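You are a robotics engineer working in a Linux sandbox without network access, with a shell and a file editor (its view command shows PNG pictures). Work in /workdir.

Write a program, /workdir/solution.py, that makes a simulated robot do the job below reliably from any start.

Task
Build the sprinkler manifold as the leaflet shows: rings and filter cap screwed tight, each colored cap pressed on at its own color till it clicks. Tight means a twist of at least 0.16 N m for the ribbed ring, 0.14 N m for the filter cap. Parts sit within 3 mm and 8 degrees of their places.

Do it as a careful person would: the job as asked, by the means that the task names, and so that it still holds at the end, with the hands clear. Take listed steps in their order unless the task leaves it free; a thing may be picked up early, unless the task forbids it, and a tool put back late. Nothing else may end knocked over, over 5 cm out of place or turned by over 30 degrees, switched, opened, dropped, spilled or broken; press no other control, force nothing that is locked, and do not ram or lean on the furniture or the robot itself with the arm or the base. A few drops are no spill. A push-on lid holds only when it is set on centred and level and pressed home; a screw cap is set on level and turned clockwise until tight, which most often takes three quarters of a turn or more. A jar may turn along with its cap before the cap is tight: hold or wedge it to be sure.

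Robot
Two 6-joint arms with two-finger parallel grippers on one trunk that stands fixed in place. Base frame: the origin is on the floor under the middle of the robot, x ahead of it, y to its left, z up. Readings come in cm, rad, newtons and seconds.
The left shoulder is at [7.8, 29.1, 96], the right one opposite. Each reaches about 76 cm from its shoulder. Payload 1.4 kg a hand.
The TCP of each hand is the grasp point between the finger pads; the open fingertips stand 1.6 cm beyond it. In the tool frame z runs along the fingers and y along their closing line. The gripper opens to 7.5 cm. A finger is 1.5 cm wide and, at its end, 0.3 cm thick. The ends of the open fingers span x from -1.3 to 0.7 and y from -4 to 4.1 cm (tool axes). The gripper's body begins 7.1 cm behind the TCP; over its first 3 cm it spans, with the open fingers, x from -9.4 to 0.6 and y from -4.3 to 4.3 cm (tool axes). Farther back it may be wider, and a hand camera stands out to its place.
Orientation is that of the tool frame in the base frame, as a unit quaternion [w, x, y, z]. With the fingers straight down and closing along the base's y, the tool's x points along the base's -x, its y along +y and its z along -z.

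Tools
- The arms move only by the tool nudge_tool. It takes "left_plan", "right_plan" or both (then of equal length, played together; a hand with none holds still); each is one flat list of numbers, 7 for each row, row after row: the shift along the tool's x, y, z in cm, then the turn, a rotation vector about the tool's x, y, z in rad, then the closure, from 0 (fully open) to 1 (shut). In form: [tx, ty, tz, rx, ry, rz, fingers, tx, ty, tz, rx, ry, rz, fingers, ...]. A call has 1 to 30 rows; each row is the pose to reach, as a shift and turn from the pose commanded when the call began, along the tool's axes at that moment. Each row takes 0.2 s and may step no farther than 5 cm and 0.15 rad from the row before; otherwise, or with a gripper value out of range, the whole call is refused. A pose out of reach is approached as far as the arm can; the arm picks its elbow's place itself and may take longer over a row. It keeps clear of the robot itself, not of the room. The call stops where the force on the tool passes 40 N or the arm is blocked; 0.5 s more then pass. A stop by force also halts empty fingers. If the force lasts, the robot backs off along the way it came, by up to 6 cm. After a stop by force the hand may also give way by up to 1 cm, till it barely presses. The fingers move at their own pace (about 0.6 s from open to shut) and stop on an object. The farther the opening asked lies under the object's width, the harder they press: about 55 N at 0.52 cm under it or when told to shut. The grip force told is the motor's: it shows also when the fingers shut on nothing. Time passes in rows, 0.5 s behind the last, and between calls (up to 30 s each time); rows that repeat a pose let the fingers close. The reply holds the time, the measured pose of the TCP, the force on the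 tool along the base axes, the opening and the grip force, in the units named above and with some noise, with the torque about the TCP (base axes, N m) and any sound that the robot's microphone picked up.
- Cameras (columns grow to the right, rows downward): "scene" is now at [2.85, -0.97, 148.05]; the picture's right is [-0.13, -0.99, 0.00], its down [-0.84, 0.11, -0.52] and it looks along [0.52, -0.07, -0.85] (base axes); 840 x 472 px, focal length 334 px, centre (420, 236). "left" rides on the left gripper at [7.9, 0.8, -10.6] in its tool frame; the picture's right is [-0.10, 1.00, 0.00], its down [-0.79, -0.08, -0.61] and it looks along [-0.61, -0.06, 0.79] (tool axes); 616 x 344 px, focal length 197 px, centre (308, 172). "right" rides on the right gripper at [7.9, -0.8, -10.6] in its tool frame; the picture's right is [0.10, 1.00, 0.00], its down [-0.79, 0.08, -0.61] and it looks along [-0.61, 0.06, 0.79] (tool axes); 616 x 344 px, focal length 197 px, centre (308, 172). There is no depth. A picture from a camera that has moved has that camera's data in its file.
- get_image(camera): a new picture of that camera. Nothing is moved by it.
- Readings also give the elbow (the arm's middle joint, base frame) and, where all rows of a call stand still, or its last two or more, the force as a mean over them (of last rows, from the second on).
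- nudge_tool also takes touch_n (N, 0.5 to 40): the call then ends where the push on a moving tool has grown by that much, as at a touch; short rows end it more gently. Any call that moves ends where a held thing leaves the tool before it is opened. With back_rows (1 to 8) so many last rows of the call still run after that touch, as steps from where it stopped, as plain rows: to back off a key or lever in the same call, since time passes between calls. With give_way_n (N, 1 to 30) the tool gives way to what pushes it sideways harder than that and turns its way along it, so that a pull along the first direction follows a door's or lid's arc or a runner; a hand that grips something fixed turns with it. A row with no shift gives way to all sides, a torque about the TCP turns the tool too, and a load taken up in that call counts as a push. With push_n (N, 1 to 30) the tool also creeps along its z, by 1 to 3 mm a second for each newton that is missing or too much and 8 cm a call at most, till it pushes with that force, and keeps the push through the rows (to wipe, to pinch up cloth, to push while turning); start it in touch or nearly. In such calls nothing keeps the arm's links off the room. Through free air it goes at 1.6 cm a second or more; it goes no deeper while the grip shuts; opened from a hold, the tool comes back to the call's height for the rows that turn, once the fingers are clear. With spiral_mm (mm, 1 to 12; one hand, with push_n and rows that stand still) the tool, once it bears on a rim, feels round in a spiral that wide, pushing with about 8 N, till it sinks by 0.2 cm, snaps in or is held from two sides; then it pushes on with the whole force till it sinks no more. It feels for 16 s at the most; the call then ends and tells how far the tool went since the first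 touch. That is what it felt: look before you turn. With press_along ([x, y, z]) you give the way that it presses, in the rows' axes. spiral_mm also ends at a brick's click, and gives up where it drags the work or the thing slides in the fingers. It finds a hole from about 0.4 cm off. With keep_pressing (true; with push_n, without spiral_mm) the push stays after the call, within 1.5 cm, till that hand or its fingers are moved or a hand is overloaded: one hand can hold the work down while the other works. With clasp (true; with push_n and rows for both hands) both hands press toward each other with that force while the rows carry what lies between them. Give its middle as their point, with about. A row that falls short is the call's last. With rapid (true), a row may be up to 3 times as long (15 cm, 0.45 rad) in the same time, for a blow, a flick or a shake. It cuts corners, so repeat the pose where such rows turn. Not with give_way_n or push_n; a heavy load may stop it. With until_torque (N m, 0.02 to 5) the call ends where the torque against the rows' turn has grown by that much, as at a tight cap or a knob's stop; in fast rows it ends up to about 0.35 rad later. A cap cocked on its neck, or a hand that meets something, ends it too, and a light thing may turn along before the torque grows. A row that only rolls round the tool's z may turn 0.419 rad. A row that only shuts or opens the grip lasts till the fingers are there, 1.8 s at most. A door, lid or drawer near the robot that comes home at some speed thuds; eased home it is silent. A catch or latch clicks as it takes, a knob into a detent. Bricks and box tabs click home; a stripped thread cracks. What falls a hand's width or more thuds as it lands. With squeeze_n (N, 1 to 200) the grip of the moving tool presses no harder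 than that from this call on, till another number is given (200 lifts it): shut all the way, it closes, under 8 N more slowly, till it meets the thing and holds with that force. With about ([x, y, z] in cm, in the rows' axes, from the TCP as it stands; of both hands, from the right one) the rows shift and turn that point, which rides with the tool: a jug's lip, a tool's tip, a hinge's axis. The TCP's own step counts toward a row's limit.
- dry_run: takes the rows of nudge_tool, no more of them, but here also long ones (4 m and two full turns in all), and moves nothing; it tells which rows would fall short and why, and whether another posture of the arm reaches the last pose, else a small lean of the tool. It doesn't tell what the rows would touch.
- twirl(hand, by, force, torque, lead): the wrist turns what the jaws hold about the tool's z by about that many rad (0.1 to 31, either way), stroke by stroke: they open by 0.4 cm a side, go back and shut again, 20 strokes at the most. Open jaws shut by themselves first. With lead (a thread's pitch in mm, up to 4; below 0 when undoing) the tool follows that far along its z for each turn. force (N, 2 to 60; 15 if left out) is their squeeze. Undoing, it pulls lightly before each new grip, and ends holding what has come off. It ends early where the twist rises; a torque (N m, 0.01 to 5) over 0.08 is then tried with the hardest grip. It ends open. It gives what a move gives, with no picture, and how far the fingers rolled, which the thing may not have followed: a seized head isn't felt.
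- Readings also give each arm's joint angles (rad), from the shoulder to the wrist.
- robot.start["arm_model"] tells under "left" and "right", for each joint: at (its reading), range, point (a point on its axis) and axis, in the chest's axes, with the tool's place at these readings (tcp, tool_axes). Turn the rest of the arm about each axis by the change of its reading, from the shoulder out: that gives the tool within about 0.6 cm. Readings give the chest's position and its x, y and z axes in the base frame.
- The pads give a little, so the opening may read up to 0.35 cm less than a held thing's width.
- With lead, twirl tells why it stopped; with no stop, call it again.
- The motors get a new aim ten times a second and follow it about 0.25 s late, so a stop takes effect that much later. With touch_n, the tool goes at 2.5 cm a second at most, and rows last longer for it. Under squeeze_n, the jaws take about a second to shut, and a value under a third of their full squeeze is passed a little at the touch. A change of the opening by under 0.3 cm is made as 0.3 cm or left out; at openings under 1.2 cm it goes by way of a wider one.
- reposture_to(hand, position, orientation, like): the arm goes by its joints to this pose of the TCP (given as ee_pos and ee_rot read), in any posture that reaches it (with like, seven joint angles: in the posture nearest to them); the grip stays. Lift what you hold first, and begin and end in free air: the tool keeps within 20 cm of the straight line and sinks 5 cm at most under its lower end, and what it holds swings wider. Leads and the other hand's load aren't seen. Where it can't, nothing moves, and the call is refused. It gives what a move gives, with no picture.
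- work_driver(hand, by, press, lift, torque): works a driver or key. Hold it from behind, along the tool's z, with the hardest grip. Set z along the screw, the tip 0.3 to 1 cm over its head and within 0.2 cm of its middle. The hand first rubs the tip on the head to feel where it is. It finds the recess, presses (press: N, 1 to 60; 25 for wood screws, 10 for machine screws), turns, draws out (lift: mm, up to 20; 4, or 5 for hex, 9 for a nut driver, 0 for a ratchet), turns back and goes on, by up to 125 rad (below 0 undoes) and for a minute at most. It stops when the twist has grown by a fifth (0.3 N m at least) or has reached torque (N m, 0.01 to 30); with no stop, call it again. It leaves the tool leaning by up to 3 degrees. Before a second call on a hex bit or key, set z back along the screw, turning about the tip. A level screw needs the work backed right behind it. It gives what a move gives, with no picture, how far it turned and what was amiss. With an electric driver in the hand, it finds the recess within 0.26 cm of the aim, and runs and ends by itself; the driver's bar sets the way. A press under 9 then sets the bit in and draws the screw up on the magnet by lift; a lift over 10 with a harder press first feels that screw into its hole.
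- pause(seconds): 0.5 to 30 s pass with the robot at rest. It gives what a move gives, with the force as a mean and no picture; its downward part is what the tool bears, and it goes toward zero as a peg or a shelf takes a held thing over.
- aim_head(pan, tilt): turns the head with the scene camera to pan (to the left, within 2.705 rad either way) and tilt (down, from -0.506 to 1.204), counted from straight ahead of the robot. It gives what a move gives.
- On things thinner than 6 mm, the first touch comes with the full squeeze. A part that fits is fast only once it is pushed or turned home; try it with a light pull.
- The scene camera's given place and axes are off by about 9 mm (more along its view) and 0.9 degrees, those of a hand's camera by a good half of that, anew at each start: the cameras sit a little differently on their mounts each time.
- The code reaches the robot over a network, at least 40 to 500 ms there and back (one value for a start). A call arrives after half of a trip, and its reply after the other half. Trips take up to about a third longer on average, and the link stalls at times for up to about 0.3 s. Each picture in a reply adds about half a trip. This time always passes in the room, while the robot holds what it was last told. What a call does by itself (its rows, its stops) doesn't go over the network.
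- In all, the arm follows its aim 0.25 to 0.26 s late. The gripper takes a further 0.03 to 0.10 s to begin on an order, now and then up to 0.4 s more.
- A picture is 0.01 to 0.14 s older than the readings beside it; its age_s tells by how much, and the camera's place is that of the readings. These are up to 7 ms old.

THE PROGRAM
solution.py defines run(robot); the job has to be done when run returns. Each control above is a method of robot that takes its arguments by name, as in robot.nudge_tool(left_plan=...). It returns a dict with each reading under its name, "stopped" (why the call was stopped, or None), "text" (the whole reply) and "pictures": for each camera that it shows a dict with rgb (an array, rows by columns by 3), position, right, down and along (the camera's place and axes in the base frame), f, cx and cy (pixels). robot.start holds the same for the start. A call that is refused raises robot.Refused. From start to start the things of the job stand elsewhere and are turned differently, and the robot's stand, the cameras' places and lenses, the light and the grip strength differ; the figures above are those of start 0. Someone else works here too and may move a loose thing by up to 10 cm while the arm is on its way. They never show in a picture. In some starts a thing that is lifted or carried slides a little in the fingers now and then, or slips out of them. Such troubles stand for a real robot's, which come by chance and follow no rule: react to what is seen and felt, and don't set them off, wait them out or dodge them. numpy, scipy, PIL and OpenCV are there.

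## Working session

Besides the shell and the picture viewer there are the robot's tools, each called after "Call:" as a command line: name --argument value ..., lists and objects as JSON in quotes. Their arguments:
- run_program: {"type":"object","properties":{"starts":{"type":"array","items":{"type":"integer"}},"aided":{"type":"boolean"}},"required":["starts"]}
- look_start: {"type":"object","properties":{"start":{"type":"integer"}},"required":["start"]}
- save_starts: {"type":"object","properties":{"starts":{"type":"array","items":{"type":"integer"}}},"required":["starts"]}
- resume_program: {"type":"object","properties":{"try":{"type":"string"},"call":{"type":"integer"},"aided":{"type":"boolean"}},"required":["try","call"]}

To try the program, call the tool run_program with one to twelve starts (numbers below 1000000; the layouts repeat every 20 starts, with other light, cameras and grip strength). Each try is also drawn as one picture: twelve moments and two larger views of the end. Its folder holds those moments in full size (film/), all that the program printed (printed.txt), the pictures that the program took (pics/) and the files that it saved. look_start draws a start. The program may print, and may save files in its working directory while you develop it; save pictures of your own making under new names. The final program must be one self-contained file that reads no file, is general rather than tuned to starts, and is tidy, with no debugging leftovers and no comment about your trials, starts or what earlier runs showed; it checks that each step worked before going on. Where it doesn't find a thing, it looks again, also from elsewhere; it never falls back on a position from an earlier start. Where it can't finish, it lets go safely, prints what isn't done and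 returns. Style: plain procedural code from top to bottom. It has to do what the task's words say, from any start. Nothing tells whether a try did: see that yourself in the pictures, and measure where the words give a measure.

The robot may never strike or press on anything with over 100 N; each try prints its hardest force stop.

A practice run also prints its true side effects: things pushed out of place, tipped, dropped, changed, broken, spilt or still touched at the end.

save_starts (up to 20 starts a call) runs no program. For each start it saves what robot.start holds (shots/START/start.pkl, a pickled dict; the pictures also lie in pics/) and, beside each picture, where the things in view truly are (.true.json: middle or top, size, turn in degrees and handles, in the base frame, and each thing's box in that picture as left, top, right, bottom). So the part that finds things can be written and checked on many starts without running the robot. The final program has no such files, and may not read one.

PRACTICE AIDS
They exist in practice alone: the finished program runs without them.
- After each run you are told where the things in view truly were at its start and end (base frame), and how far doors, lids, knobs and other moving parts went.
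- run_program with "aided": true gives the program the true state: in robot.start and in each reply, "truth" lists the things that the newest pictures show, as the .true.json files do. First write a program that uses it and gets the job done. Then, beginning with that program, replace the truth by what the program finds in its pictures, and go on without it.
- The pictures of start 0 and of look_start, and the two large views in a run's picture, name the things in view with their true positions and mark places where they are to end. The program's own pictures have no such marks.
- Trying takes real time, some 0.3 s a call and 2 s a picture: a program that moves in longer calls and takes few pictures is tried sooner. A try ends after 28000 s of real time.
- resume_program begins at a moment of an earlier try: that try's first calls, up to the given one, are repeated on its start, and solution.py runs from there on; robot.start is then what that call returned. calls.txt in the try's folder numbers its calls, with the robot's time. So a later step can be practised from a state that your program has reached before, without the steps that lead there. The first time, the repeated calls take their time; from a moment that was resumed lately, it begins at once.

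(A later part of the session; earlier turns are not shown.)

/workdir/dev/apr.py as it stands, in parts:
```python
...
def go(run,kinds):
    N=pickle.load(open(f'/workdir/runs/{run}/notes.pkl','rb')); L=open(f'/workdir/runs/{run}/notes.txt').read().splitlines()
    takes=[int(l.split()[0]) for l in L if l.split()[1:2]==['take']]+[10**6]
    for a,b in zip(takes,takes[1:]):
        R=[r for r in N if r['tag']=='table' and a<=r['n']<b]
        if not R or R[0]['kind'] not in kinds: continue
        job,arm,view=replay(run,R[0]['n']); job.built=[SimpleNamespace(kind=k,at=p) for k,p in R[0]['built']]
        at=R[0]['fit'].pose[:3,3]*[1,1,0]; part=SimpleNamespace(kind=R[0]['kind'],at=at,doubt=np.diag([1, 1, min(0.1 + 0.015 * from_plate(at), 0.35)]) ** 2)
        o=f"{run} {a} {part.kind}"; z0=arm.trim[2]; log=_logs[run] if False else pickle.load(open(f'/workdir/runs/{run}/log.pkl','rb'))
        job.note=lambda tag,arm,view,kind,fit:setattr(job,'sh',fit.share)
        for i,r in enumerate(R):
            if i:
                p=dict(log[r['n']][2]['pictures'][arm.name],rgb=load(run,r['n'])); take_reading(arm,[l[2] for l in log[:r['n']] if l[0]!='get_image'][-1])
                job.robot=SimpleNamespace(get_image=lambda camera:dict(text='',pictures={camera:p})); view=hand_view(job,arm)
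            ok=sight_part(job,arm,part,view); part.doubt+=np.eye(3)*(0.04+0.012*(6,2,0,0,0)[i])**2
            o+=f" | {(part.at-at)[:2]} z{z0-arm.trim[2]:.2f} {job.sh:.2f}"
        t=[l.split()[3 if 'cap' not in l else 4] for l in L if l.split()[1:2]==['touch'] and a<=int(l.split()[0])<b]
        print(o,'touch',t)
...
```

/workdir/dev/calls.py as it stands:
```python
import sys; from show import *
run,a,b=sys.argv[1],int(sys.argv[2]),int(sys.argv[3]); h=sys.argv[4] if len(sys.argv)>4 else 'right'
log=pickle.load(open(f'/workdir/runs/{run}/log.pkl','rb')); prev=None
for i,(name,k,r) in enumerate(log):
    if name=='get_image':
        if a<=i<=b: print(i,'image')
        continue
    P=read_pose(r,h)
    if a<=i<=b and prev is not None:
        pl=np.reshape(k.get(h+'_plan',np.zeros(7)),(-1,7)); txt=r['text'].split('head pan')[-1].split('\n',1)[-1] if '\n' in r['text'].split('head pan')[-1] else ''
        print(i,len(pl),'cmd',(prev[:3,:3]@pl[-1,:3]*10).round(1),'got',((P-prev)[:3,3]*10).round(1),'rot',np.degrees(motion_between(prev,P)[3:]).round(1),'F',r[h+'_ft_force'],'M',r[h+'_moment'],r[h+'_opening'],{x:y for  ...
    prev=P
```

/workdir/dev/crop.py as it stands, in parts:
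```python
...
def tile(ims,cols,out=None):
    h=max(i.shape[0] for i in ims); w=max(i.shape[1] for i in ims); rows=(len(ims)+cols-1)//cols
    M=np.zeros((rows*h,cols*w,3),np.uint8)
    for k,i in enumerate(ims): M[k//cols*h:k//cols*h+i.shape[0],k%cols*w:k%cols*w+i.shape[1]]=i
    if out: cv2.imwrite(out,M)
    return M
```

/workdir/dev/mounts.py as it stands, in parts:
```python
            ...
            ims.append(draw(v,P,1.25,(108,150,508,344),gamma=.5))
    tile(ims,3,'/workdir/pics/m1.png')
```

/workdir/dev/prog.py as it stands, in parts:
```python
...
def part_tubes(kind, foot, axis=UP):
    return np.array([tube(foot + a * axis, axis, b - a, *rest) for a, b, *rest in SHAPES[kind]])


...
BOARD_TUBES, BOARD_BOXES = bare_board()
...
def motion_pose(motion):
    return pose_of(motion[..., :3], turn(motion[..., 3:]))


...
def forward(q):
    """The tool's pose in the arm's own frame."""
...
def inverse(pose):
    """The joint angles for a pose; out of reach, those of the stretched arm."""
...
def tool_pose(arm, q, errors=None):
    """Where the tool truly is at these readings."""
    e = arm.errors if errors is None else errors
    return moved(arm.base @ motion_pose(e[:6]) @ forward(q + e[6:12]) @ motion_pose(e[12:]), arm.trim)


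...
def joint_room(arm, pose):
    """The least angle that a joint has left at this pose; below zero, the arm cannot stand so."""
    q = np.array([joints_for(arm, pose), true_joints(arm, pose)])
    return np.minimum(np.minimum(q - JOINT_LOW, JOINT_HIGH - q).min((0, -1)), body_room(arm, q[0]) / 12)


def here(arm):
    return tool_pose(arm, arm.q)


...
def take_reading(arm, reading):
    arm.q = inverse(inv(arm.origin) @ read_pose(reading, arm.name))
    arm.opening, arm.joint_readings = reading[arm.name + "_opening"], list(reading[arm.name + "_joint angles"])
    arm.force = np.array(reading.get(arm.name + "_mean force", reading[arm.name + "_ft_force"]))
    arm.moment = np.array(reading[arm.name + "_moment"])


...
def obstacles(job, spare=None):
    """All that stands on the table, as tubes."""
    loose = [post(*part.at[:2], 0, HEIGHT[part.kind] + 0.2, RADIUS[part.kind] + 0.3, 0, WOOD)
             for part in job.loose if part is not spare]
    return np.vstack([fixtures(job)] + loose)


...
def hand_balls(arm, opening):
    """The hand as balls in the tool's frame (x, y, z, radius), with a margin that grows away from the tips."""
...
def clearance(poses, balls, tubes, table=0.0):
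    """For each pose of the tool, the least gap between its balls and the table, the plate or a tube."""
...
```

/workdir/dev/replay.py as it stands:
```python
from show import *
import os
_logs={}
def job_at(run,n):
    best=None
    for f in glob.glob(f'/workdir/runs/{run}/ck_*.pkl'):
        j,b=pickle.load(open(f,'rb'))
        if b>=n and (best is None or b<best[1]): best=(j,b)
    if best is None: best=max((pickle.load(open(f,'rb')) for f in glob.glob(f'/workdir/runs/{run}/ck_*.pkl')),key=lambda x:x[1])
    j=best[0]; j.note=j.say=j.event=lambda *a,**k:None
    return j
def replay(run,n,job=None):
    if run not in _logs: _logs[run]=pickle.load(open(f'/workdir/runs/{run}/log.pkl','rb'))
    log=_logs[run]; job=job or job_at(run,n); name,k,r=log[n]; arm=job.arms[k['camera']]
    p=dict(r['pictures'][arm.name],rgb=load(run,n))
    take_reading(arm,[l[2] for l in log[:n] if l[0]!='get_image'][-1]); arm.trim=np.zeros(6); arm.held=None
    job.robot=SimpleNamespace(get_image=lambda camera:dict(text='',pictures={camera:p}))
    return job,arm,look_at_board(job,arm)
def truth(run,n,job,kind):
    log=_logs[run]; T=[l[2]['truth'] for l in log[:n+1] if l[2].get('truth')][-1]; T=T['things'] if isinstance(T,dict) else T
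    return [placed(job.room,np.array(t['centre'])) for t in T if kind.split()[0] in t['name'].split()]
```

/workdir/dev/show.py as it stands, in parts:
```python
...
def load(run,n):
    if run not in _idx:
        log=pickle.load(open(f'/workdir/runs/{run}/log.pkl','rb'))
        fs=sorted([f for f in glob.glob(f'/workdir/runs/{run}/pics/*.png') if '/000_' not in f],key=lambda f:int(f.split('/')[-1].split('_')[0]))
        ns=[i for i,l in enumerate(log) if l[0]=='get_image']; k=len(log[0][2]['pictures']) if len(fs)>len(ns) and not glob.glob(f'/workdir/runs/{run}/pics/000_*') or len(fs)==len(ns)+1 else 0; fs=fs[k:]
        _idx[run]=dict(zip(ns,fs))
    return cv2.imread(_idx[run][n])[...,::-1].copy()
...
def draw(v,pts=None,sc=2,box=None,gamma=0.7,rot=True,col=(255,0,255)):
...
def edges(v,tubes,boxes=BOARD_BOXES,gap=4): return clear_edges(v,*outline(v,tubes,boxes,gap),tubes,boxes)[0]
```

Call:
run_program --starts '[18,2,4,7,15,16,19,14]' --aided true

```text
start 18: the program ran to its end; ended at 983 s after 621 calls; force stops 1, the hardest at 1154 N; side effects: sv filter cap on the floor; picture: runs/031_start18/film.png
truly, at the start (base frame, cm): valve diaphragm middle [31.9, 6.4, 74.8], turned -83.0 degrees; valve spring middle [59.6, 0.2, 74.8], turned 98.0 degrees; valve bonnet middle [49.8, 18.7, 75.3], turned 76.0 degrees; solenoid coil middle [68.6, -37.4, 75.5], turned 73.0 degrees; valve diaphragm middle [56.9, 16.0, 74.8], turned -93.0 degrees; valve spring middle [36.3, -0.9, 74.8], turned 46.0 degrees; valve bonnet middle [46.7, 9.9, 75.3], turned 175.0 degrees; solenoid coil middle [37.1, -22.9, 75.5], turned 53.0 degrees; valve diaphragm middle [37.8, 14.6, 74.8], turned -133.0 degrees; valve spring middle [36.0, -5.8, 74.8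], turned 180.0 degrees; valve bonnet middle [41.7, 21.5, 75.3], turned 104.0 degrees; solenoid coil middle [32.7, -47.5, 75.5], turned 137.0 degrees; filter screen middle [56.1, 24.0, 76.8], turned -91.0 degrees; ribbed ring middle [42.1, -49.7, 74.7], turned -106.0 degrees; red zone cap middle [38.9, -32.8, 74.7], turned -103.0 degrees; ribbed ring middle [57.2, -46.9, 74.7], turned -105.0 degrees
truly, at the end (base frame, cm): valve bonnet middle [54.1, -32.4, 80.9], turned 8.0 degrees; solenoid coil middle [68.6, -37.4, 75.5], turned 73.0 degrees; valve bonnet middle [54.1, -15.0, 80.9], turned 149.0 degrees; solenoid coil middle [37.1, -22.9, 75.5], turned 53.0 degrees; valve bonnet middle [54.1, -23.7, 80.9], turned 55.0 degrees; solenoid coil middle [32.7, -47.5, 75.5], turned 137.0 degrees; filter screen middle [54.0, -6.0, 79.0], turned -112.0 degrees; ribbed ring middle [42.1, -49.7, 74.7], turned -106.0 degrees; red zone cap middle [38.9, -32.8, 74.7], turned -103.0 degrees; ribbed ring middle [57.2, -46.9, 74.7], turned -105.0 degrees; blue zone cap middle [32.8, -41.2, 74.7], turned 99.0 degrees; ribbed ring middle [73.5, -46.3, 74.7], turned -28.0 degrees; yellow zone cap middle [33.4, -34.3, 74.7], turned -166.0 degrees
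Not done: filter cap, ring, ring, ring, coil, coil, coil, red cap, blue cap, yellow cap
wall 896 cpu 46 t 983.1

start 2: the program ran to its end; ended at 2017 s after 1156 calls; force stops 0; side effects: none; picture: runs/031_start2/film.png
truly, at the start (base frame, cm): valve diaphragm middle [40.6, -3.2, 74.8], turned -132.0 degrees; valve spring middle [49.5, 14.4, 74.8], turned 177.0 degrees; valve bonnet middle [47.3, 41.6, 75.3], turned -176.0 degrees; solenoid coil middle [49.9, -45.6, 75.5], turned 178.0 degrees; valve diaphragm middle [69.1, 22.4, 74.8], turned -139.0 degrees; valve spring middle [48.3, 20.7, 74.8], turned -114.0 degrees; valve bonnet middle [56.6, 35.8, 75.3], turned -112.0 degrees; solenoid coil middle [58.2, -45.0, 75.5], turned -78.0 degrees; valve diaphragm middle [57.3, 15.6, 74.8], turned -119.0 degrees; valve spring middle [73.3, -24.6, 74.8], turned 145.0 degrees; valve bonnet middle [44.9, 30.2, 75.3], turned 15.0 degrees; solenoid coil middle [75.2, -47.1, 75.5], turned -22.0 degrees; filter screen middle [69.0, 15.1, 76.8], turned 3.0 degrees; ribbed ring middle [43.1, -37.9, 74.7], turned -109.0 degrees; red zone cap middle [43.9, -26.5, 74.7], turned -12.0 degrees; ribbed ring middle [57.3, -36.9, 74.7], turned -91.0 degrees
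truly, at the end (base frame, cm): valve bonnet middle [59.0, -4.9, 80.9], turned 130.0 degrees; solenoid coil middle [53.1, -13.7, 80.3], turned -144.0 degrees; valve bonnet middle [59.0, -22.5, 80.9], turned 167.0 degrees; solenoid coil middle [53.0, -5.0, 80.3], turned -34.0 degrees; valve bonnet middle [59.0, -13.7, 80.9], turned -53.0 degrees; solenoid coil middle [53.1, -22.4, 80.3], turned 1.0 degrees; ribbed ring middle [59.0, -13.7, 80.2], turned -91.0 degrees; red zone cap middle [53.0, -5.0, 82.6], turned 10.0 degrees; ribbed ring middle [59.0, -5.0, 80.1], turned -82.0 degrees; blue zone cap middle [53.0, -13.7, 82.6], turned -1.0 degrees; ribbed ring middle [59.0, -22.4, 80.1], turned 1.0 degrees; yellow zone cap middle [53.0, -22.4, 82.6], turned -93.0 degrees; filter cap middle [59.0, 4.0, 80.8], turned -151.0 degrees
The manifold is built.
wall 1916 cpu 59 t 2017.0

start 4: the program ran to its end; ended at 1983 s after 1244 calls; force stops 0; side effects: none; picture: runs/031_start4/film.png
truly, at the start (base frame, cm): valve diaphragm middle [39.3, 8.5, 74.8], turned 76.0 degrees; valve spring middle [47.7, -4.9, 74.8], turned 128.0 degrees; valve bonnet middle [40.4, -1.5, 75.3], turned -106.0 degrees; solenoid coil middle [38.9, -44.1, 75.5], turned 8.0 degrees; valve diaphragm middle [47.1, 6.2, 74.8], turned 47.0 degrees; valve spring middle [67.8, -7.3, 74.8], turned 94.0 degrees; valve bonnet middle [36.9, -19.6, 75.3], turned -83.0 degrees; solenoid coil middle [60.2, -71.4, 75.5], turned -30.0 degrees; valve diaphragm middle [54.4, 8.8, 74.8], turned -175.0 degrees; valve spring middle [44.9, -49.7, 74.8], turned -174.0 degrees; valve bonnet middle [60.0, 16.5, 75.3], turned -37.0 degrees; solenoid coil middle [67.1, -50.3,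 75.5], turned -118.0 degrees; filter screen middle [36.6, -8.4, 76.8], turned -101.0 degrees; ribbed ring middle [40.4, -55.4, 74.7], turned 80.0 degrees; red zone cap middle [36.2, -27.7, 74.7], turned -23.0 degrees; ribbed ring middle [50.2, -60.8, 74.7], turned -144.0 degrees
truly, at the end (base frame, cm): valve bonnet middle [54.0, -24.9, 80.9], turned -166.0 degrees; solenoid coil middle [48.0, -25.0, 80.3], turned 37.0 degrees; valve bonnet middle [54.0, -33.7, 80.9], turned -107.0 degrees; solenoid coil middle [48.1, -42.4, 80.3], turned -6.0 degrees; valve bonnet middle [53.9, -42.4, 80.9], turned -131.0 degrees; solenoid coil middle [48.0, -33.8, 80.3], turned -111.0 degrees; ribbed ring middle [54.0, -25.0, 80.1], turned 80.0 degrees; red zone cap middle [48.0, -25.0, 82.6], turned -21.0 degrees; ribbed ring middle [54.0, -33.7, 80.2], turned -110.0 degrees; blue zone cap middle [48.0, -33.7, 82.6], turned 60.0 degrees; ribbed ring middle [54.0, -42.4, 80.1], turned -108.0 degrees; yellow zone cap middle [48.0, -42.4, 82.6], turned 13.0 degrees; filter cap middle [54.0, -16.0, 80.8], turned -34.0 degrees
The manifold is built.
wall 2111 cpu 70 t 1983.1

start 7: the program ran to its end; ended at 1635 s after 878 calls; force stops 0; side effects: none; picture: runs/031_start7/film.png
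truly, at the start (base frame, cm): valve diaphragm middle [34.6, -25.5, 74.8], turned 84.0 degrees; valve spring middle [65.6, -18.7, 74.8], turned 25.0 degrees; valve bonnet middle [58.3, 21.2, 75.3], turned 111.0 degrees; solenoid coil middle [42.9, -50.6, 75.5], turned 71.0 degrees; valve diaphragm middle [56.7, 12.5, 74.8], turned 100.0 degrees; valve spring middle [41.7, 2.4, 74.8], turned -98.0 degrees; valve bonnet middle [63.2, 5.5, 75.3], turned 152.0 degrees; solenoid coil middle [57.6, -63.0, 75.5], turned -128.0 degrees; valve diaphragm middle [35.4, -1.2, 74.8], turned 98.0 degrees; valve spring middle [48.2, -55.0, 74.8], turned 174.0 degrees; valve bonnet middle [42.4, 10.4, 75.3], turned -64.0 degrees; solenoid coil middle [53.8, -54.5, 75.5], turned -172.0 degrees; filter screen middle [35.6, -12.2, 76.8], turned 89.0 degrees; ribbed ring middle [42.0, -42.4, 74.7], turned -82.0 degrees; red zone cap middle [37.6, -36.1, 74.7], turned -27.0 degrees; ribbed ring middle [55.7, -45.0, 74.7], turned -179.0 degrees
truly, at the end (base frame, cm): valve bonnet middle [54.1, -23.7, 80.9], turned 38.0 degrees; solenoid coil middle [42.9, -50.6, 75.5], turned 71.0 degrees; valve bonnet middle [54.0, -32.4, 80.9], turned 83.0 degrees; solenoid coil middle [57.6, -63.0, 75.5], turned -128.0 degrees; valve bonnet middle [54.0, -15.0, 80.9], turned -93.0 degrees; solenoid coil middle [53.8, -54.5, 75.5], turned -172.0 degrees; ribbed ring middle [54.0, -15.0, 80.2], turned -59.0 degrees; red zone cap middle [37.6, -36.1, 74.7], turned -27.0 degrees; ribbed ring middle [54.0, -23.7, 80.1], turned 161.0 degrees; blue zone cap middle [34.3, -31.8, 74.7], turned 68.0 degrees; ribbed ring middle [54.0, -32.4, 80.1], turned -38.0 degrees; yellow zone cap middle [36.0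, -19.4, 74.7], turned -115.0 degrees; filter cap middle [54.0, -6.0, 80.8], turned -169.0 degrees
Not done: ring, coil, coil, coil, red cap, blue cap, yellow cap
wall 1636 cpu 51 t 1634.7

start 15: the program ran to its end; ended at 1943 s after 961 calls; force stops 0; side effects: none; picture: runs/031_start15/film.png
truly, at the start (base frame, cm): valve diaphragm middle [32.8, -5.3, 74.8], turned -25.0 degrees; valve spring middle [44.3, 0.1, 74.8], turned -130.0 degrees; valve bonnet middle [33.6, 15.7, 75.3], turned 106.0 degrees; solenoid coil middle [26.1, -64.8, 75.5], turned -79.0 degrees; valve diaphragm middle [27.1, -24.7, 74.8], turned -127.0 degrees; valve spring middle [29.1, 0.9, 74.8], turned -116.0 degrees; valve bonnet middle [50.9, 4.3, 75.3], turned 102.0 degrees; solenoid coil middle [34.4, -62.9, 75.5], turned -99.0 degrees; valve diaphragm middle [56.9, 12.9, 74.8], turned 154.0 degrees; valve spring middle [25.1, -46.9, 74.8], turned -109.0 degrees; valve bonnet middle [26.1, -17.9, 75.3], turned -93.0 degrees; solenoid coil middle [31.9, -73.3, 75.5], turned -128.0 degrees; filter screen middle [53.6, -6.8, 76.8], turned -135.0 degrees; ribbed ring middle [26.4, -57.0, 74.7], turned 68.0 degrees; red zone cap middle [36.8, -52.5, 74.7], turned -96.0 degrees; ribbed ring middle [45.8, -55.9, 74.7], turned -97.0 degrees
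truly, at the end (base frame, cm): valve bonnet middle [44.0, -33.7, 80.9], turned 38.0 degrees; solenoid coil middle [38.1, -25.1, 80.3], turned -9.0 degrees; valve bonnet middle [44.0, -42.4, 80.9], turned 43.0 degrees; solenoid coil middle [38.0, -33.7, 80.3], turned -57.0 degrees; valve bonnet middle [44.0, -25.0, 80.9], turned -95.0 degrees; solenoid coil middle [38.1, -42.4, 80.3], turned -91.0 degrees; ribbed ring middle [44.0, -25.0, 80.2], turned 122.0 degrees; red zone cap middle [38.0, -25.0, 82.6], turned -51.0 degrees; ribbed ring middle [44.0, -33.7, 80.2], turned -73.0 degrees; blue zone cap middle [38.0, -33.7, 82.6], turned -61.0 degrees; ribbed ring middle [44.0, -42.4, 80.2], turned 52.0 degrees; yellow zone cap middle [38.0, -42.4, 82.6], turned -106.0 degrees; filter cap middle [44.0, -16.0, 80.8], turned 69.0 degrees
The manifold is built.
wall 1889 cpu 61 t 1941.6

start 16: the program ran to its end; ended at 2196 s after 1155 calls; force stops 0; side effects: none; picture: runs/031_start16/film.png
truly, at the start (base frame, cm): valve diaphragm middle [70.4, -0.3, 74.8], turned 74.0 degrees; valve spring middle [71.9, -24.9, 74.8], turned -78.0 degrees; valve bonnet middle [71.8, 19.1, 75.3], turned 99.0 degrees; solenoid coil middle [36.8, -30.4, 75.5], turned -83.0 degrees; valve diaphragm middle [70.5, 6.8, 74.8], turned 5.0 degrees; valve spring middle [41.3, -43.5, 74.8], turned 159.0 degrees; valve bonnet middle [56.5, 9.0, 75.3], turned -112.0 degrees; solenoid coil middle [35.3, -52.2, 75.5], turned 55.0 degrees; valve diaphragm middle [40.0, 24.3, 74.8], turned -75.0 degrees; valve spring middle [36.9, -35.6, 74.8], turned 99.0 degrees; valve bonnet middle [41.0, -0.4, 75.3], turned 10.0 degrees; solenoid coil middle [57.1, -51.3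, 75.5], turned 168.0 degrees; filter screen middle [34.7, 7.7, 76.8], turned 65.0 degrees; ribbed ring middle [41.5, -49.5, 74.7], turned -90.0 degrees; red zone cap middle [32.1, -35.8, 74.7], turned -141.0 degrees; ribbed ring middle [50.0, -49.4, 74.7], turned 134.0 degrees
truly, at the end (base frame, cm): valve bonnet middle [53.9, -37.4, 80.9], turned -20.0 degrees; solenoid coil middle [48.1, -20.0, 80.3], turned -69.0 degrees; valve bonnet middle [53.9, -28.7, 80.9], turned -178.0 degrees; solenoid coil middle [48.1, -28.7, 80.3], turned 94.0 degrees; valve bonnet middle [54.0, -20.1, 80.9], turned -19.0 degrees; solenoid coil middle [48.1, -37.4, 80.3], turned -178.0 degrees; ribbed ring middle [54.0, -28.7, 80.1], turned -88.0 degrees; red zone cap middle [48.0, -20.0, 82.6], turned -112.0 degrees; ribbed ring middle [54.0, -20.0, 80.1], turned 147.0 degrees; blue zone cap middle [48.0, -28.7, 82.6], turned -84.0 degrees; ribbed ring middle [54.0, -37.4, 80.1], turned 150.0 degrees; yellow zone cap middle [48.0, -37.4, 82.6], turned -142.0 degrees; filter cap middle [54.0, -11.0, 80.8], turned 155.0 degrees
The manifold is built.
wall 2086 cpu 70 t 2194.8

start 19: the program ran to its end; ended at 1934 s after 1150 calls; force stops 0; side effects: none; picture: runs/031_start19/film.png
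truly, at the start (base frame, cm): valve diaphragm middle [35.3, 10.2, 74.8], turned -23.0 degrees; valve spring middle [65.6, -13.7, 74.8], turned 18.0 degrees; valve bonnet middle [32.8, 17.6, 75.3], turned -99.0 degrees; solenoid coil middle [64.1, -32.5, 75.5], turned -101.0 degrees; valve diaphragm middle [53.0, 12.5, 74.8], turned 138.0 degrees; valve spring middle [39.0, -12.7, 74.8], turned 177.0 degrees; valve bonnet middle [62.0, 9.1, 75.3], turned 27.0 degrees; solenoid coil middle [35.5, -48.1, 75.5], turned -16.0 degrees; valve diaphragm middle [49.2, 23.7, 74.8], turned 109.0 degrees; valve spring middle [33.6, -27.4, 74.8], turned -123.0 degrees; valve bonnet middle [39.2, 29.3, 75.3], turned 87.0 degrees; solenoid coil middle [42.1, -54.9, 75.5], turned 114.0 degrees; filter screen middle [71.6, 8.5, 76.8], turned 96.0 degrees; ribbed ring middle [42.6, -40.3, 74.7], turned 94.0 degrees; red zone cap middle [38.3, -19.9, 74.7], turned 105.0 degrees; ribbed ring middle [51.1, -40.7, 74.7], turned 27.0 degrees
truly, at the end (base frame, cm): valve bonnet middle [54.0, -10.1, 80.9], turned -142.0 degrees; solenoid coil middle [48.0, -27.4, 80.3], turned -95.0 degrees; valve bonnet middle [53.9, -27.4, 80.9], turned -48.0 degrees; solenoid coil middle [48.0, -10.0, 80.3], turned 39.0 degrees; valve bonnet middle [54.0, -18.8, 80.9], turned 13.0 degrees; solenoid coil middle [48.1, -18.7, 80.3], turned 164.0 degrees; ribbed ring middle [54.0, -18.7, 80.1], turned 105.0 degrees; red zone cap middle [48.0, -10.0, 82.6], turned 113.0 degrees; ribbed ring middle [54.0, -10.0, 80.1], turned 36.0 degrees; blue zone cap middle [48.0, -18.7, 82.6], turned 44.0 degrees; ribbed ring middle [54.0, -27.4, 80.1], turned -104.0 degrees; yellow zone cap middle [48.0,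 -27.4, 82.6], turned -13.0 degrees; filter cap middle [54.0, -1.0, 80.8], turned -149.0 degrees
The manifold is built.
wall 1957 cpu 68 t 1934.1

start 14: the program ran to its end; ended at 1977 s after 1170 calls; force stops 0; side effects: none; picture: runs/031_start14/film.png
truly, at the start (base frame, cm): valve diaphragm middle [43.2, 16.2, 74.8], turned -160.0 degrees; valve spring middle [21.0, -6.7, 74.8], turned -67.0 degrees; valve bonnet middle [61.2, 19.4, 75.3], turned 147.0 degrees; solenoid coil middle [28.0, -28.2, 75.5], turned 8.0 degrees; valve diaphragm middle [26.9, 31.6, 74.8], turned -56.0 degrees; valve spring middle [26.6, -6.3, 74.8], turned 22.0 degrees; valve bonnet middle [30.4, 19.0, 75.3], turned -53.0 degrees; solenoid coil middle [48.2, -50.0, 75.5], turned 81.0 degrees; valve diaphragm middle [48.9, 24.2, 74.8], turned -68.0 degrees; valve spring middle [56.6, -7.2, 74.8], turned -113.0 degrees; valve bonnet middle [40.8, 31.1, 75.3], turned 60.0 degrees; solenoid coil middle [53.8, -28.0, 75.5], turned -174.0 degrees; filter screen middle [56.0, 10.1, 76.8], turned -82.0 degrees; ribbed ring middle [32.3, -40.4, 74.7], turned 38.0 degrees; red zone cap middle [23.2, -12.7, 74.7], turned -138.0 degrees; ribbed ring middle [43.4, -35.5, 74.7], turned -43.0 degrees
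truly, at the end (base frame, cm): valve bonnet middle [44.0, -22.4, 80.9], turned 2.0 degrees; solenoid coil middle [38.0, -13.6, 80.3], turned 56.0 degrees; valve bonnet middle [44.0, -13.7, 80.9], turned -94.0 degrees; solenoid coil middle [38.0, -5.0, 80.3], turned 142.0 degrees; valve bonnet middle [44.0, -5.0, 80.9], turned 18.0 degrees; solenoid coil middle [38.0, -22.4, 80.3], turned -163.0 degrees; ribbed ring middle [44.0, -22.4, 80.2], turned 66.0 degrees; red zone cap middle [38.0, -5.0, 82.6], turned -128.0 degrees; ribbed ring middle [44.0, -13.7, 80.2], turned -31.0 degrees; blue zone cap middle [38.0, -13.7, 82.6], turned 133.0 degrees; ribbed ring middle [44.0, -5.0, 80.1], turned 179.0 degrees; yellow zone cap middle [38.0, -22.4, 82.6], turned -117.0 degrees; filter cap middle [44.0, 4.0, 80.8], turned 96.0 degrees
The manifold is built.
wall 1873 cpu 70 t 1976.5
```

```bash
cd /workdir/dev && python3 summ.py 031_start18 031_start7 | cut -c1-330; grep -v "stock" ../runs/031_start18/notes.txt | tail -42 | cut -c1-200
```

```text
## 031_start18
   Ll6 Lr6
   |0@30 TscrL0.65 . P0.76 |1@69 TdiaR0.25 . P0.85 |2@111 TdiaR0.35 . P0.89 |3@154 TdiaL0.3 down TdiaR0.2 . P0.85
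   |4@236 TsprR0.25 . P0.89 |5@278 TsprR0.2 . P0.53 |6@325 TsprL0.85 down TsprR0.2 . P0.95
   |7@401 TbonR0.45 .. P0.89 |8@451 TbonR0.65 . P0.93 |9@481 TbonL0.05 down TbonR0.2 . P0.83
   |10@538 TfilL0.85 ! the force on the tool passed its limit at 1154 N  !572 !! False None 'heard: thud, thud, thud' REC 621 end 10
## 031_start7
   Ll6 Lr6
   |0@30 TscrR0.45 .. P0.8 |1@76 TdiaR0.35 . P0.9 |2@113 TdiaR0.3 . P0.88 |3@150 TdiaL0.3 down TdiaR0.3 . P0.89
   |4@215 TsprR0.35 .. P0.74 |5@275 TsprR0.3 . P0.95 |6@318 TsprR0.7 down TsprR0.3 .. P0.75
   |7@402 TbonR0.4 . P0.84 |8@431 TbonL0.25 down TbonR0.3 . P0.82 |9@484 TbonL0.65 down TbonR0.3 . P0.89
   |10@543 TfilL0.9 down TfilR0.45 s13.4/4.27 P0.85 |11@636 TrinR0.35 s13.0/5.4 P0.09 |12@695 TrinR0.35 s13.8/5.37 P0.7 |13@758 TrinR0.75 s18.4/5.54 P0.07 LIKE0.55 ! the arm was blocked; the commanded pose is now th P0.08 LIKE0.39 REC 878 end 7
471 above [-0.04  0.04  6.37] F [-2. -1.  0.] tilt 0.64
478 seen [0.05 0.03 5.66] F [-4. -0.  5.] tilt 0.65 T [54.1, -23.7] 5.6 0
481 placed bonnet [ 1.64 -4.36  5.67] d [0.04 0.03 0.03] [ 0. -0. -0.] 116 0.93 T [54.1, -23.7] 5.6 0
481 likeness 0.98
481 == checkpoint 9 t 709.2
481 stage bonnet [-12.5  24.5   0. ] 2.9003086013037445
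482 take bonnet left [-2.67 37.49  0.  ] 0.05
484 table bonnet [-2.63 37.97  0.21] d [0.02 0.03 0.21] [-0. -0. -0.] 132 1.0 T [49.8, 18.7] 0.0 0
489 table bonnet [-2.66 38.1   0.06] d [-0.07  0.15  0.06] [ 0. -0. -0.] 130 0.99 T [49.8, 18.7] 0.0 0
494 table bonnet [-2.67 38.19  0.05] d [-0.06  0.13  0.05] [-0. -0. -0.] 123 0.97 T [49.8, 18.7] 0.0 0
497 held bonnet [-2.62 37.89  2.04] d [-0.05  0.05  0.06] [ 0.  -0.1  0. ] 104 0.96 T [49.8, 18.6] 2.0 0
499 held bonnet [-12.48  24.39   2.11] d [-0. -0. -0.] [-0.  -0.1  0. ] 104 0.96 T [40.1, 4.8] 2.0 0
504 down [-12.48  24.43   0.06] F [-1.  1.  5.] tilt 0.04
507 take bonnet right [-12.48  24.43   0.  ] 0.2
509 table bonnet [-12.54  24.08   0.4 ] d [-0.17 -0.12  0.4 ] [ 0.  0. -0.] 121 0.98 T [40.1, 4.8] 0.0 0
511 table bonnet [-12.55  24.05   0.21] d [-0.13 -0.15  0.21] [ 0.  0. -0.] 137 0.96 T [40.1, 4.8] 0.0 0
514 table bonnet [-12.51  24.01   0.18] d [-0.05 -0.13  0.18] [ 0.  0. -0.] 146 0.97 T [40.1, 4.8] 0.0 0
517 held bonnet [-12.51  23.95   1.84] d [-0.08 -0.1   0.14] [-0.1  0.6 -0. ] 110 0.95 T [40.1, 4.8] 1.7 0
519 held bonnet [  1.75 -13.01   8.27] d [-0.06 -0.    0.04] [ 0.1  0.6 -0. ] 82 0.81 T [54.2, -32.3] 8.1 1
528 above [-0.03 -0.04  6.34] F [-2.  0. -0.] tilt 0.22
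535 seen [-0.03  0.04  5.72] F [ 2. -0.  6.] tilt 0.22 T [54.1, -32.4] 5.6 0
538 placed bonnet [  1.67 -13.06   5.64] d [0.07 0.03 0.  ] [-0. -0.  0.] 74 0.83 T [54.1, -32.4] 5.6 0
538 likeness 0.99
538 == checkpoint 10 t 797.2
539 take filter cap left [13.16 19.54  0.  ] 0.85
541 table filter cap [12.98 19.72  0.07] d [-0.29 -0.01  0.07] [ 0. -0. -0.] 120 0.81
546 table filter cap [12.8  19.81  0.07] d [-0.24  0.13  0.07] [0. 0. 0.] 149 0.92
549 table filter cap [12.71 19.81  0.01] d [-0.25  0.1   0.01] [ 0.  0. -0.] 136 0.85
552 held filter cap [13.04 19.49  1.67] d [ 0.19 -0.15 -0.13] [0.4 1.2 0. ] 96 0.88
554 held filter cap [ 1.32 13.83  9.3 ] d [-0.3   0.36  0.18] [-0.6 -1.1  0. ] 90 0.89
566 landed [ 0.32 -0.22  6.28] F [ 2. -1.  3.] tilt 0.87
567 started [ 0.35 -0.33  6.21] F [-3.  1.  4.] tilt 0.87
571 !! False stopped in row 11 (left hand): the force on the tool passed its limit at 1154 N (the readings are from after the stop); the commanded pose is now the measured one 'heard: thud stopped in 
572 !! False None 'heard: thud, thud, thud'
574 recover 5.54 None
576 renew True [0.   0.01 0.  ]
577 stage filter cap [-17.  20.   0.] -inf
577 stage filter cap [-17.  20.   0.] -inf
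577 stage filter cap [-17.  20.   0.] -inf
577 stage filter cap [-17.  20.   0.] -inf
577 stage filter cap [-17.  20.   0.] -inf
621 end 10
```

```bash
cd /workdir/dev && grep -v "stock" ../runs/031_start7/notes.txt | tail -50 | cut -c1-170
```

```text
695 placed ring [1.81 4.28 5.46] d [ 0.21 -0.03  0.01] [-0. -0. -0.] 14 0.09 T [54.0, -15.0] 5.4 0
695 likeness 0.78
695 == checkpoint 12 t 1172.2
695 take ring right [  3.39 -25.62   0.  ] 0.35
697 renew True [-0.02 -0.04 -0.02]
698 table ring [  3.23 -25.63   0.11] d [-0.03 -0.07  0.11] [0. 0. 0.] 153 0.75 T [55.7, -45.0] 0.0 0
700 table ring [  3.29 -25.75  -0.14] d [ 0.   -0.1  -0.14] [-0.  0.  0.] 134 0.68 T [55.7, -45.0] 0.0 0
703 table ring [  3.27 -25.86  -0.09] d [ 0.02 -0.13 -0.09] [0. 0. 0.] 111 0.59 T [55.7, -45.0] 0.0 0
706 held ring [  3.35 -25.71   1.7 ] d [ 0.11 -0.02 -0.11] [-0.2 -0.7  0. ] 137 0.98 T [55.7, -44.9] 1.7 0
708 held ring [ 1.42 -4.46  9.48] d [-0.12 -0.03  0.1 ] [ 0.6 -3.3  0. ] 122 0.84 T [53.9, -23.8] 9.3 2
722 landed [-0.01 -0.01  6.07] F [0. 0. 9.] tilt 0.28 T [54.0, -23.7] 6.0 0
723 started [0.01 0.1  6.02] F [1. 1. 8.] tilt 0.28
729 stroke 2.8 21 22 0.06 5.37 [-2.  1.  0.]
733 stroke 4.9 21 22 0.03 5.37 [3. 1. 1.]
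737 stroke 7.1 21 22 0.05 5.37 [ 4.  2. -0.]
741 stroke 9.2 21 22 0.06 5.37 [0. 2. 0.]
745 stroke 11.4 21 22 0.07 5.37 [-1.  0. -0.]
749 stroke 13.6 21 22 0.09 5.37 [2. 1. 0.]
753 !! False stopped in row 4 (right hand): the torque grew by the amount asked; the commanded pose is now the measured one 'stopped in row 4 (right hand): the torque gre
754 stroke 13.8 2 22 0.33 5.37 [-3. -1. -1.]
758 placed ring [ 1.65 -4.38  5.46] d [0.05 0.01 0.01] [-0. -0. -0.] 107 0.7 T [54.0, -23.7] 5.4 0
758 likeness 0.93
758 == checkpoint 13 t 1317.8
758 take ring right [ 13.9  -24.33   0.  ] 0.75
760 renew True [ 0.06 -0.04  0.22]
761 table ring [ 14.36 -24.32   0.03] d [-0.36 -0.07  0.03] [-0. -0.  0.] 132 0.71 T [54.0, -23.7] 5.4 0
763 table ring [ 14.03 -24.4   -0.09] d [-0.36 -0.07 -0.09] [ 0.  0. -0.] 129 0.91 T [54.0, -23.7] 5.4 0
765 table ring [ 13.89 -24.49  -0.02] d [-0.4  -0.07 -0.02] [ 0. -0. -0.] 125 0.92 T [54.0, -23.7] 5.4 0
768 held ring [ 14.32 -24.53   1.68] d [ 0.08 -0.01 -0.05] [-0.1 -1.1  0. ] 74 0.89 T [54.0, -23.7] 5.4 0
770 held ring [  1.02 -13.2    9.44] d [-0.35 -0.02  0.16] [ 0.1 -5.1  0. ] 57 0.7 T [54.0, -23.7] 5.4 0
784 landed [-0.05 -0.01  6.23] F [-6.  1.  6.] tilt 0.65 T [54.0, -23.7] 5.4 0
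785 started [0.02 0.01 6.2 ] F [-6.  0.  6.] tilt 0.65
791 stroke 2.8 21 22 0.01 5.4 [-5.  3.  2.]
795 stroke 4.9 21 22 0.04 5.51 [-0.  2.  1.]
799 stroke 7.1 21 22 0.03 5.4 [-3.  2.  2.]
803 stroke 9.2 21 22 0.06 5.4 [0. 3. 0.]
807 stroke 11.4 21 22 0.03 5.4 [-0.  3.  0.]
811 stroke 13.6 21 22 0.04 5.4 [-4.  3.  0.]
815 stroke 15.7 21 22 0.01 5.4 [-3.  2.  0.]
819 stroke 17.8 21 22 0.09 5.4 [5. 3. 0.]
823 !! False stopped in row 7 (right hand): the torque grew by the amount asked; the commanded pose is now the measured one 'stopped in row 7 (right hand): the torque gre
824 stroke 18.4 5 22 0.35 5.54 [ 4. -1.  0.]
828 placed ring [  1.58 -13.14   5.45] d [-0.02 -0.05 -0.  ] [-0.  0. -0.] 12 0.07 T [54.0, -23.7] 5.4 0
828 likeness 0.55
829 !! False stopped in row 21 (right hand): the arm was blocked; the commanded pose is now the measured one 'stopped in row 21 (right hand): the arm was blocked; the com
830 placed ring [  1.64 -13.09   5.45] d [ 0.04 -0.   -0.  ] [ 0. -0. -0.] 13 0.08 T [54.0, -23.7] 5.4 0
830 likeness 0.39
831 recover 6.53 None
833 renew True [-0.01 -0.02 -0.01]
878 end 7
```

```bash
cd /workdir/dev && python3 calls.py 031_start18 566 574 left 150 | cut -c1-330; cat > path.py <<'EOF'
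from replay import *
def plan_poses(run,n,hand):
    log=pickle.load(open(f'/workdir/runs/{run}/log.pkl','rb')); job=job_at(run,n); arm=job.arms[hand]
    take_reading(arm,[l[2] for l in log[:n] if l[0]!='get_image'][-1]); arm.trim=np.zeros(6)
    rows=np.reshape(log[n][1][hand+'_plan'],(-1,7)); P=forward(arm.q)@motion_pose(rows[:,:6]); q=inverse(P)
    return job,arm,q,tool_pose(arm,q),log
if __name__=='__main__':
    job,arm,q,T,log=plan_poses(sys.argv[1],int(sys.argv[2]),sys.argv[3])
    gap=clearance(T,hand_balls(arm,arm.opening),obstacles(job))
    print(arm.q,here(arm)[:3,3],arm.base[:3,3])
    for i in range(len(q)): print(i+1,q[i],T[i,:3,3],'tilt %.2f gap %.2f room %.2f'%(np.arccos(-T[i,2,2]),gap[i],joint_room(arm,T[i])))
    take_reading(arm,log[int(sys.argv[2])][2]); print(arm.q,here(arm)[:3,3],arm.joint_readings)
EOF
python3 path.py 031_start18 571 left
```

```text
566 image
567 8 cmd [ 3.6  2.9 -1.4] got [ 2.9  0.4 -1.1] rot [ -0.7   0.7 -34.7] F [1.4, 0.0, 5.3] M [0.1, 0.09, 0.04] 4.35  
568 4 cmd [-0.  0. -0.] got [ 0.5  1.4 -1.2] rot [ 0.3 -0.  -0.2] F [-1.1, -0.5, 1.6] M [-0.05, -0.01, 0.0] 5.54  
569 11 cmd [-5.8  0.4 11. ] got [-9.3  2.1  9.7] rot [-1.  -2.2 33.3] F [0.2, 0.1, 1.0] M [-0.02, 0.04, 0.0] 5.54  
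570 image
571 13 cmd [-1.8 -8.   0.6] got [-121.6  -90.3   78.5] rot [ 3.  -1.3 38.8] F [0.5, -0.6, -3.4] M [0.09, -0.06, -0.01] 5.54  heard: thud
stops so far: 1, the hardest at 1154 N
stopped in row 11 (left hand): the force on the tool passed its limit at 1154 N (the readings are f
572 5 cmd [0. 0. 0.] got [  0.    2.1 -10.4] rot [ 1.3  0.6 -0. ] F [1.3, -2.0, -0.2] M [-0.01, 0.02, -0.01] 0.0 {'squeeze_n': 22} heard: thud, thud, thud
stops so far: 1, the hardest at 1154 N
573 5 cmd [ -0.1   2.3 -10.4] got [ 0.8  2.7 -9.4] rot [1.  0.4 0.1] F [-3.2, 7.6, -1.2] M [-0.02, -0.02, 0.01] 5.54  stops so far: 1, the hardest at 1154 N
574 5 cmd [ 1.   3.  20.6] got [-0.5  3.1 17.9] rot [1.  0.5 0.1] F [1.2, -3.2, 0.7] M [0.01, 0.0, -0.01] 5.54  stops so far: 1, the hardest at 1154 N
[-0.65  0.82  1.48 -0.04 -0.01 -0.01] [ 0.65 13.81  9.57] [-46.02  49.95  23.53]
1 [-0.67  0.83  1.48 -0.05 -0.1  -0.07] [ 0.58 13.69  9.04] tilt 0.90 gap 1.36 room 1.06
2 [-0.69  0.84  1.47 -0.03 -0.2  -0.15] [ 0.54 13.62  9.04] tilt 0.90 gap 1.38 room 1.05
3 [-0.71  0.85  1.44  0.   -0.29 -0.24] [ 0.5  13.54  9.04] tilt 0.90 gap 1.41 room 1.02
4 [-0.74  0.87  1.4   0.05 -0.39 -0.32] [ 0.47 13.46  9.04] tilt 0.90 gap 1.44 room 0.98
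5 [-0.76  0.89  1.34  0.12 -0.48 -0.41] [ 0.45 13.37  9.04] tilt 0.90 gap 1.47 room 0.92
6 [-0.77  0.93  1.27  0.21 -0.56 -0.51] [ 0.44 13.28  9.03] tilt 0.90 gap 1.49 room 0.84
7 [-0.79  0.97  1.17  0.32 -0.64 -0.62] [ 0.44 13.19  9.03] tilt 0.90 gap 1.52 room 0.75
8 [-0.8   1.03  1.05  0.46 -0.72 -0.73] [ 0.46 13.09  9.03] tilt 0.90 gap 1.54 room 0.63
9 [-0.81  1.09  0.91  0.61 -0.77 -0.84] [ 0.47 13.02  9.03] tilt 0.90 gap 1.57 room 0.49
10 [-0.82  1.15  0.8   0.71 -0.8  -0.91] [ 0.52 12.93  9.02] tilt 0.90 gap 1.53 room 0.38
11 [-0.82  1.2   0.69  0.81 -0.82 -0.97] [ 0.48 12.95  9.03] tilt 0.90 gap 1.55 room 0.27
12 [-0.82  1.2   0.69  0.81 -0.82 -0.97] [ 0.48 12.95  9.03] tilt 0.90 gap 1.55 room 0.27
13 [-0.82  1.2   0.69  0.81 -0.82 -0.97] [ 0.48 12.95  9.03] tilt 0.90 gap 1.55 room 0.27
[-1.07  0.98  0.8   0.92 -0.79 -0.89] [-11.61   4.44  16.7 ] [1.07, 0.977, 0.0, 0.789, 0.923, 2.36, 0.894]
```

View /workdir/runs/031_start18/film.png

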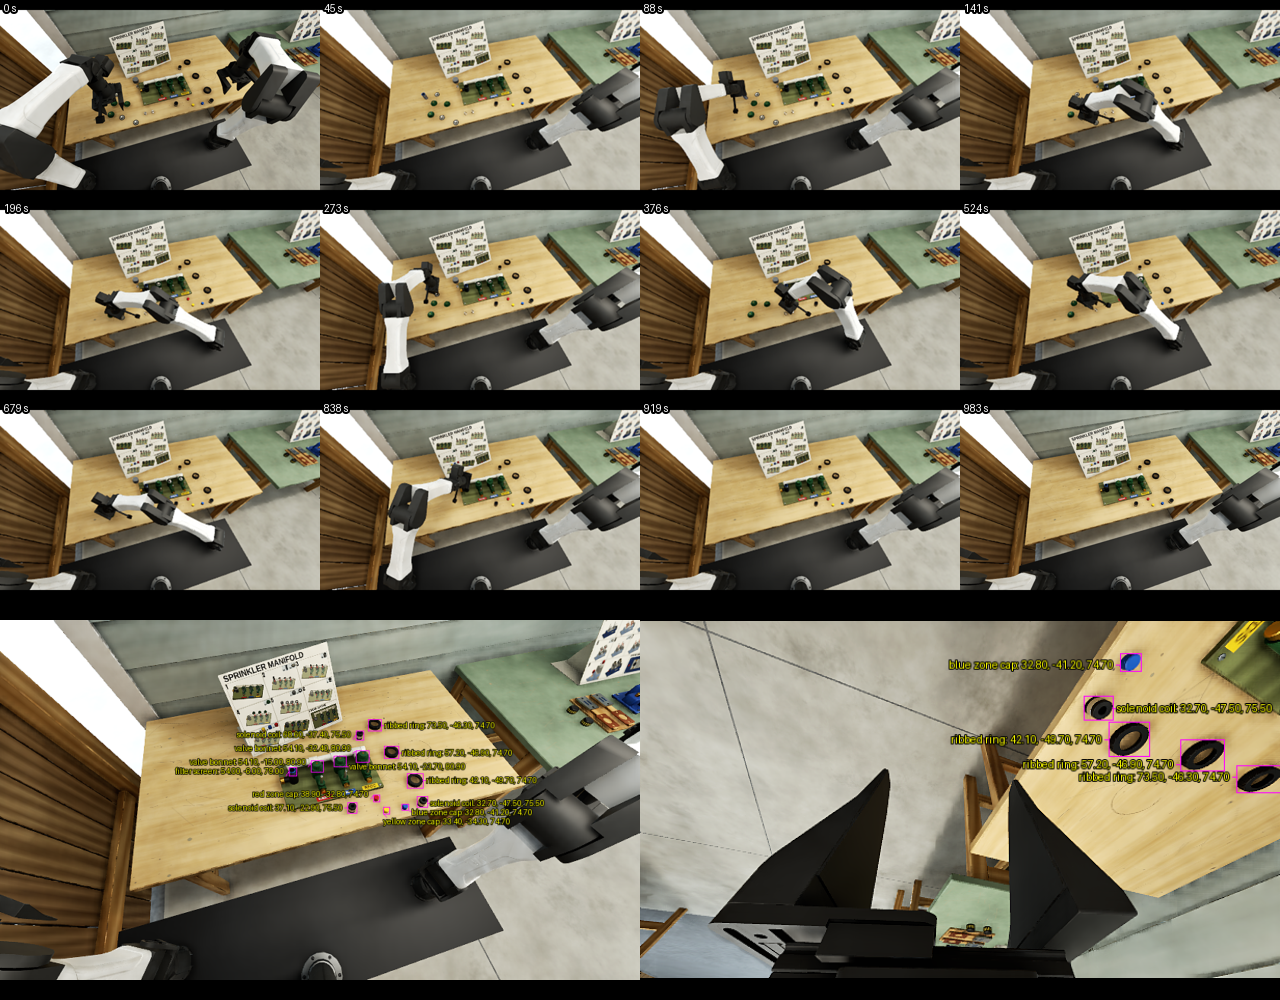

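```bash
cd /workdir/dev && cat > wide.py <<'EOF'
from replay import *
run=sys.argv[1]; ims=[]
for n in map(int,sys.argv[2:]):
    job,arm,v=replay(run,n); N=[r for r in pickle.load(open(f'/workdir/runs/{run}/notes.pkl','rb')) if r['n']<=n and 'built' in r][-1]
    B=np.vstack([BOARD_TUBES]+[part_tubes(*b) for b in N['built']])
    im=draw(v,[(edges(v,B),(0,255,255))],2,(118,40,498,300),gamma=.6); cv2.putText(im,str(n),(4,20),0,.7,(255,255,255),2); ims.append(im)
    print(n,arm.trim,here(arm)[:3,3])
tile(ims,2,'/workdir/pics/m1.png')
EOF
python3 wide.py 031_start18 554 561 566 570 2>&1 | tail -5; sed -n '555,566p' ../runs/031_start18/calls.txt | cut -c1-100; python3 - <<'EOF'
import pickle
log=pickle.load(open('/workdir/runs/031_start18/log.pkl','rb'))
print(log[571][2]['text'][:1500]); print(log[569][2]['t'])
EOF
```

```text
              ~~~~~~^^^^^^^
  File "/workdir/dev/replay.py", line 14, in replay
    log=_logs[run]; job=job or job_at(run,n); name,k,r=log[n]; arm=job.arms[k['camera']]
                                                                            ~^^^^^^^^^^
KeyError: 'camera'
555 827.5 s nudge_tool
556 829.0 s nudge_tool
557 830.2 s nudge_tool
558 830.4 s get_image
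559 831.8 s nudge_tool
560 833.0 s nudge_tool
561 834.3 s nudge_tool
562 835.6 s nudge_tool
563 836.8 s nudge_tool
564 838.0 s nudge_tool
565 839.3 s nudge_tool
566 839.4 s get_image
t: 849.7
left_ee_pos: [41.14, -14.61, 91.24]
left_ee_rot: [0.427, -0.007, 0.904, 0.036]
left_ft_force: [0.5, -0.6, -3.4]
left_moment: [0.09, -0.06, -0.01]
left_opening: 5.54
left_finger_force: 0.1
left_joint angles: [1.07, 0.977, 0.0, 0.789, 0.923, 2.36, 0.894]
left_elbow: [17.5, 8.99, 110.69]
right_ee_pos: [12.15, -53.93, 99.98]
right_ee_rot: [0.001, 0.605, 0.797, 0.001]
right_ft_force: [1.5, -2.2, 0.2]
right_moment: [0.02, 0.01, -0.04]
right_opening: 3.54
right_finger_force: 0.2
right_joint angles: [-1.318, 0.073, 0.0, 1.67, 1.398, 1.569, -0.017]
right_elbow: [6.99, -33.8, 122.3]
left joints allow a turn about the tool's z of: [0.698, -1.047]
chest position: [0.0, -0.01, 95.99]
chest axes: [[1.0, 0.0001, -0.0001], [-0.0001, 1.0, 0.0001], [0.0001, -0.0001, 1.0]]
head pan, tilt: [-0.279, 1.051]
heard: thud
stops so far: 1, the hardest at 1154 N
stopped in row 11 (left hand): the force on the tool passed its limit at 1154 N (the readings are from after the stop); the commanded pose is now the measured one
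846.3
```

```bash
cd /workdir/dev && python3 wide.py 031_start18 554 558 566 570 2>&1 | tail -5; python3 calls.py 031_start18 553 565 left 50 | cut -c1-200
```

```text
554 [ 0.04 -0.08  0.04  0.    0.   -0.  ] [ 0.86 14.09 11.87]
558 [ 0.16  0.01 -0.01  0.    0.    0.  ] [ 1.32 13.58  9.26]
566 [ 0.16 -0.03  0.05  0.    0.    0.  ] [ 1.44 13.37  8.88]
570 [ 0.19  0.01  0.03  0.   -0.    0.  ] [ 0.88 13.74  9.58]
553 15 cmd [-114.4  -59.1   74.1] got [-115.   -57.7   73.9] rot [-0.8 -1.1 -8.9] F [-1.3, 1.3, 0.8] M [-0.02, 0.01, 0.0] 4.35  
554 image
555 4 cmd [  2.1  -5.3 -10.2] got [ 3.2 -6.3 -8.1] rot [ 0.2  0.5 -0.2] F [-2.2, 1.3, 0.6] M [0.02, -0.03, -0.01] 4.35  
556 4 cmd [  0.1  -0.4 -17. ] got [  0.6   0.3 -16.3] rot [0.2 0.3 0. ] F [-0.3, 0.6, 1.9] M [-0.03, 0.03, -0.02] 4.35  
557 3 cmd [-0.1 -0.2 -0.7] got [-0.1 -0.5 -1.4] rot [ 0.   0.1 -0. ] F [-2.6, 2.7, -0.1] M [0.0, -0.02, -0.02] 4.35  
558 image
559 3 cmd [-1.1 -0.7  1.2] got [-0.9 -1.   0.5] rot [ 0.  -0.  -0.1] F [2.0, -1.0, -0.6] M [-0.02, 0.03, -0.04] 4.35  
560 3 cmd [ 0. -0. -2.] got [ 0.3  0.2 -1. ] rot [-0.   0.   0.1] F [-0.5, 1.4, 0.6] M [0.03, 0.03, 0.0] 4.35  
561 3 cmd [ 0. -0. -2.] got [ 0.6  0.5 -1.6] rot [0. 0. 0.] F [-0.5, 0.8, 1.2] M [0.0, 0.02, -0.01] 4.35  
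562 3 cmd [ 0. -0. -2.] got [-0.7 -0.1 -2.6] rot [0. 0. 0.] F [-2.5, 2.3, 0.8] M [0.06, 0.05, 0.01] 4.35  
563 3 cmd [ 0. -0. -2.] got [ 0.2 -0.9  0.3] rot [-0.2 -0.3 -0.1] F [0.1, -0.2, 3.0] M [0.03, 0.07, -0.02] 4.35  
564 3 cmd [ 0. -0. -2.] got [ 0.7 -0.6 -0.3] rot [-0.1 -0.2  0.1] F [-1.7, 1.1, 2.6] M [0.05, 0.08, -0.03] 4.35  
565 3 cmd [ 0. -0. -2.] got [ 1.1 -0.3  0.2] rot [-0.3 -0.3  0.1] F [1.3, -1.4, 2.0] M [0.06, 0.1, -0.02] 4.35  
```

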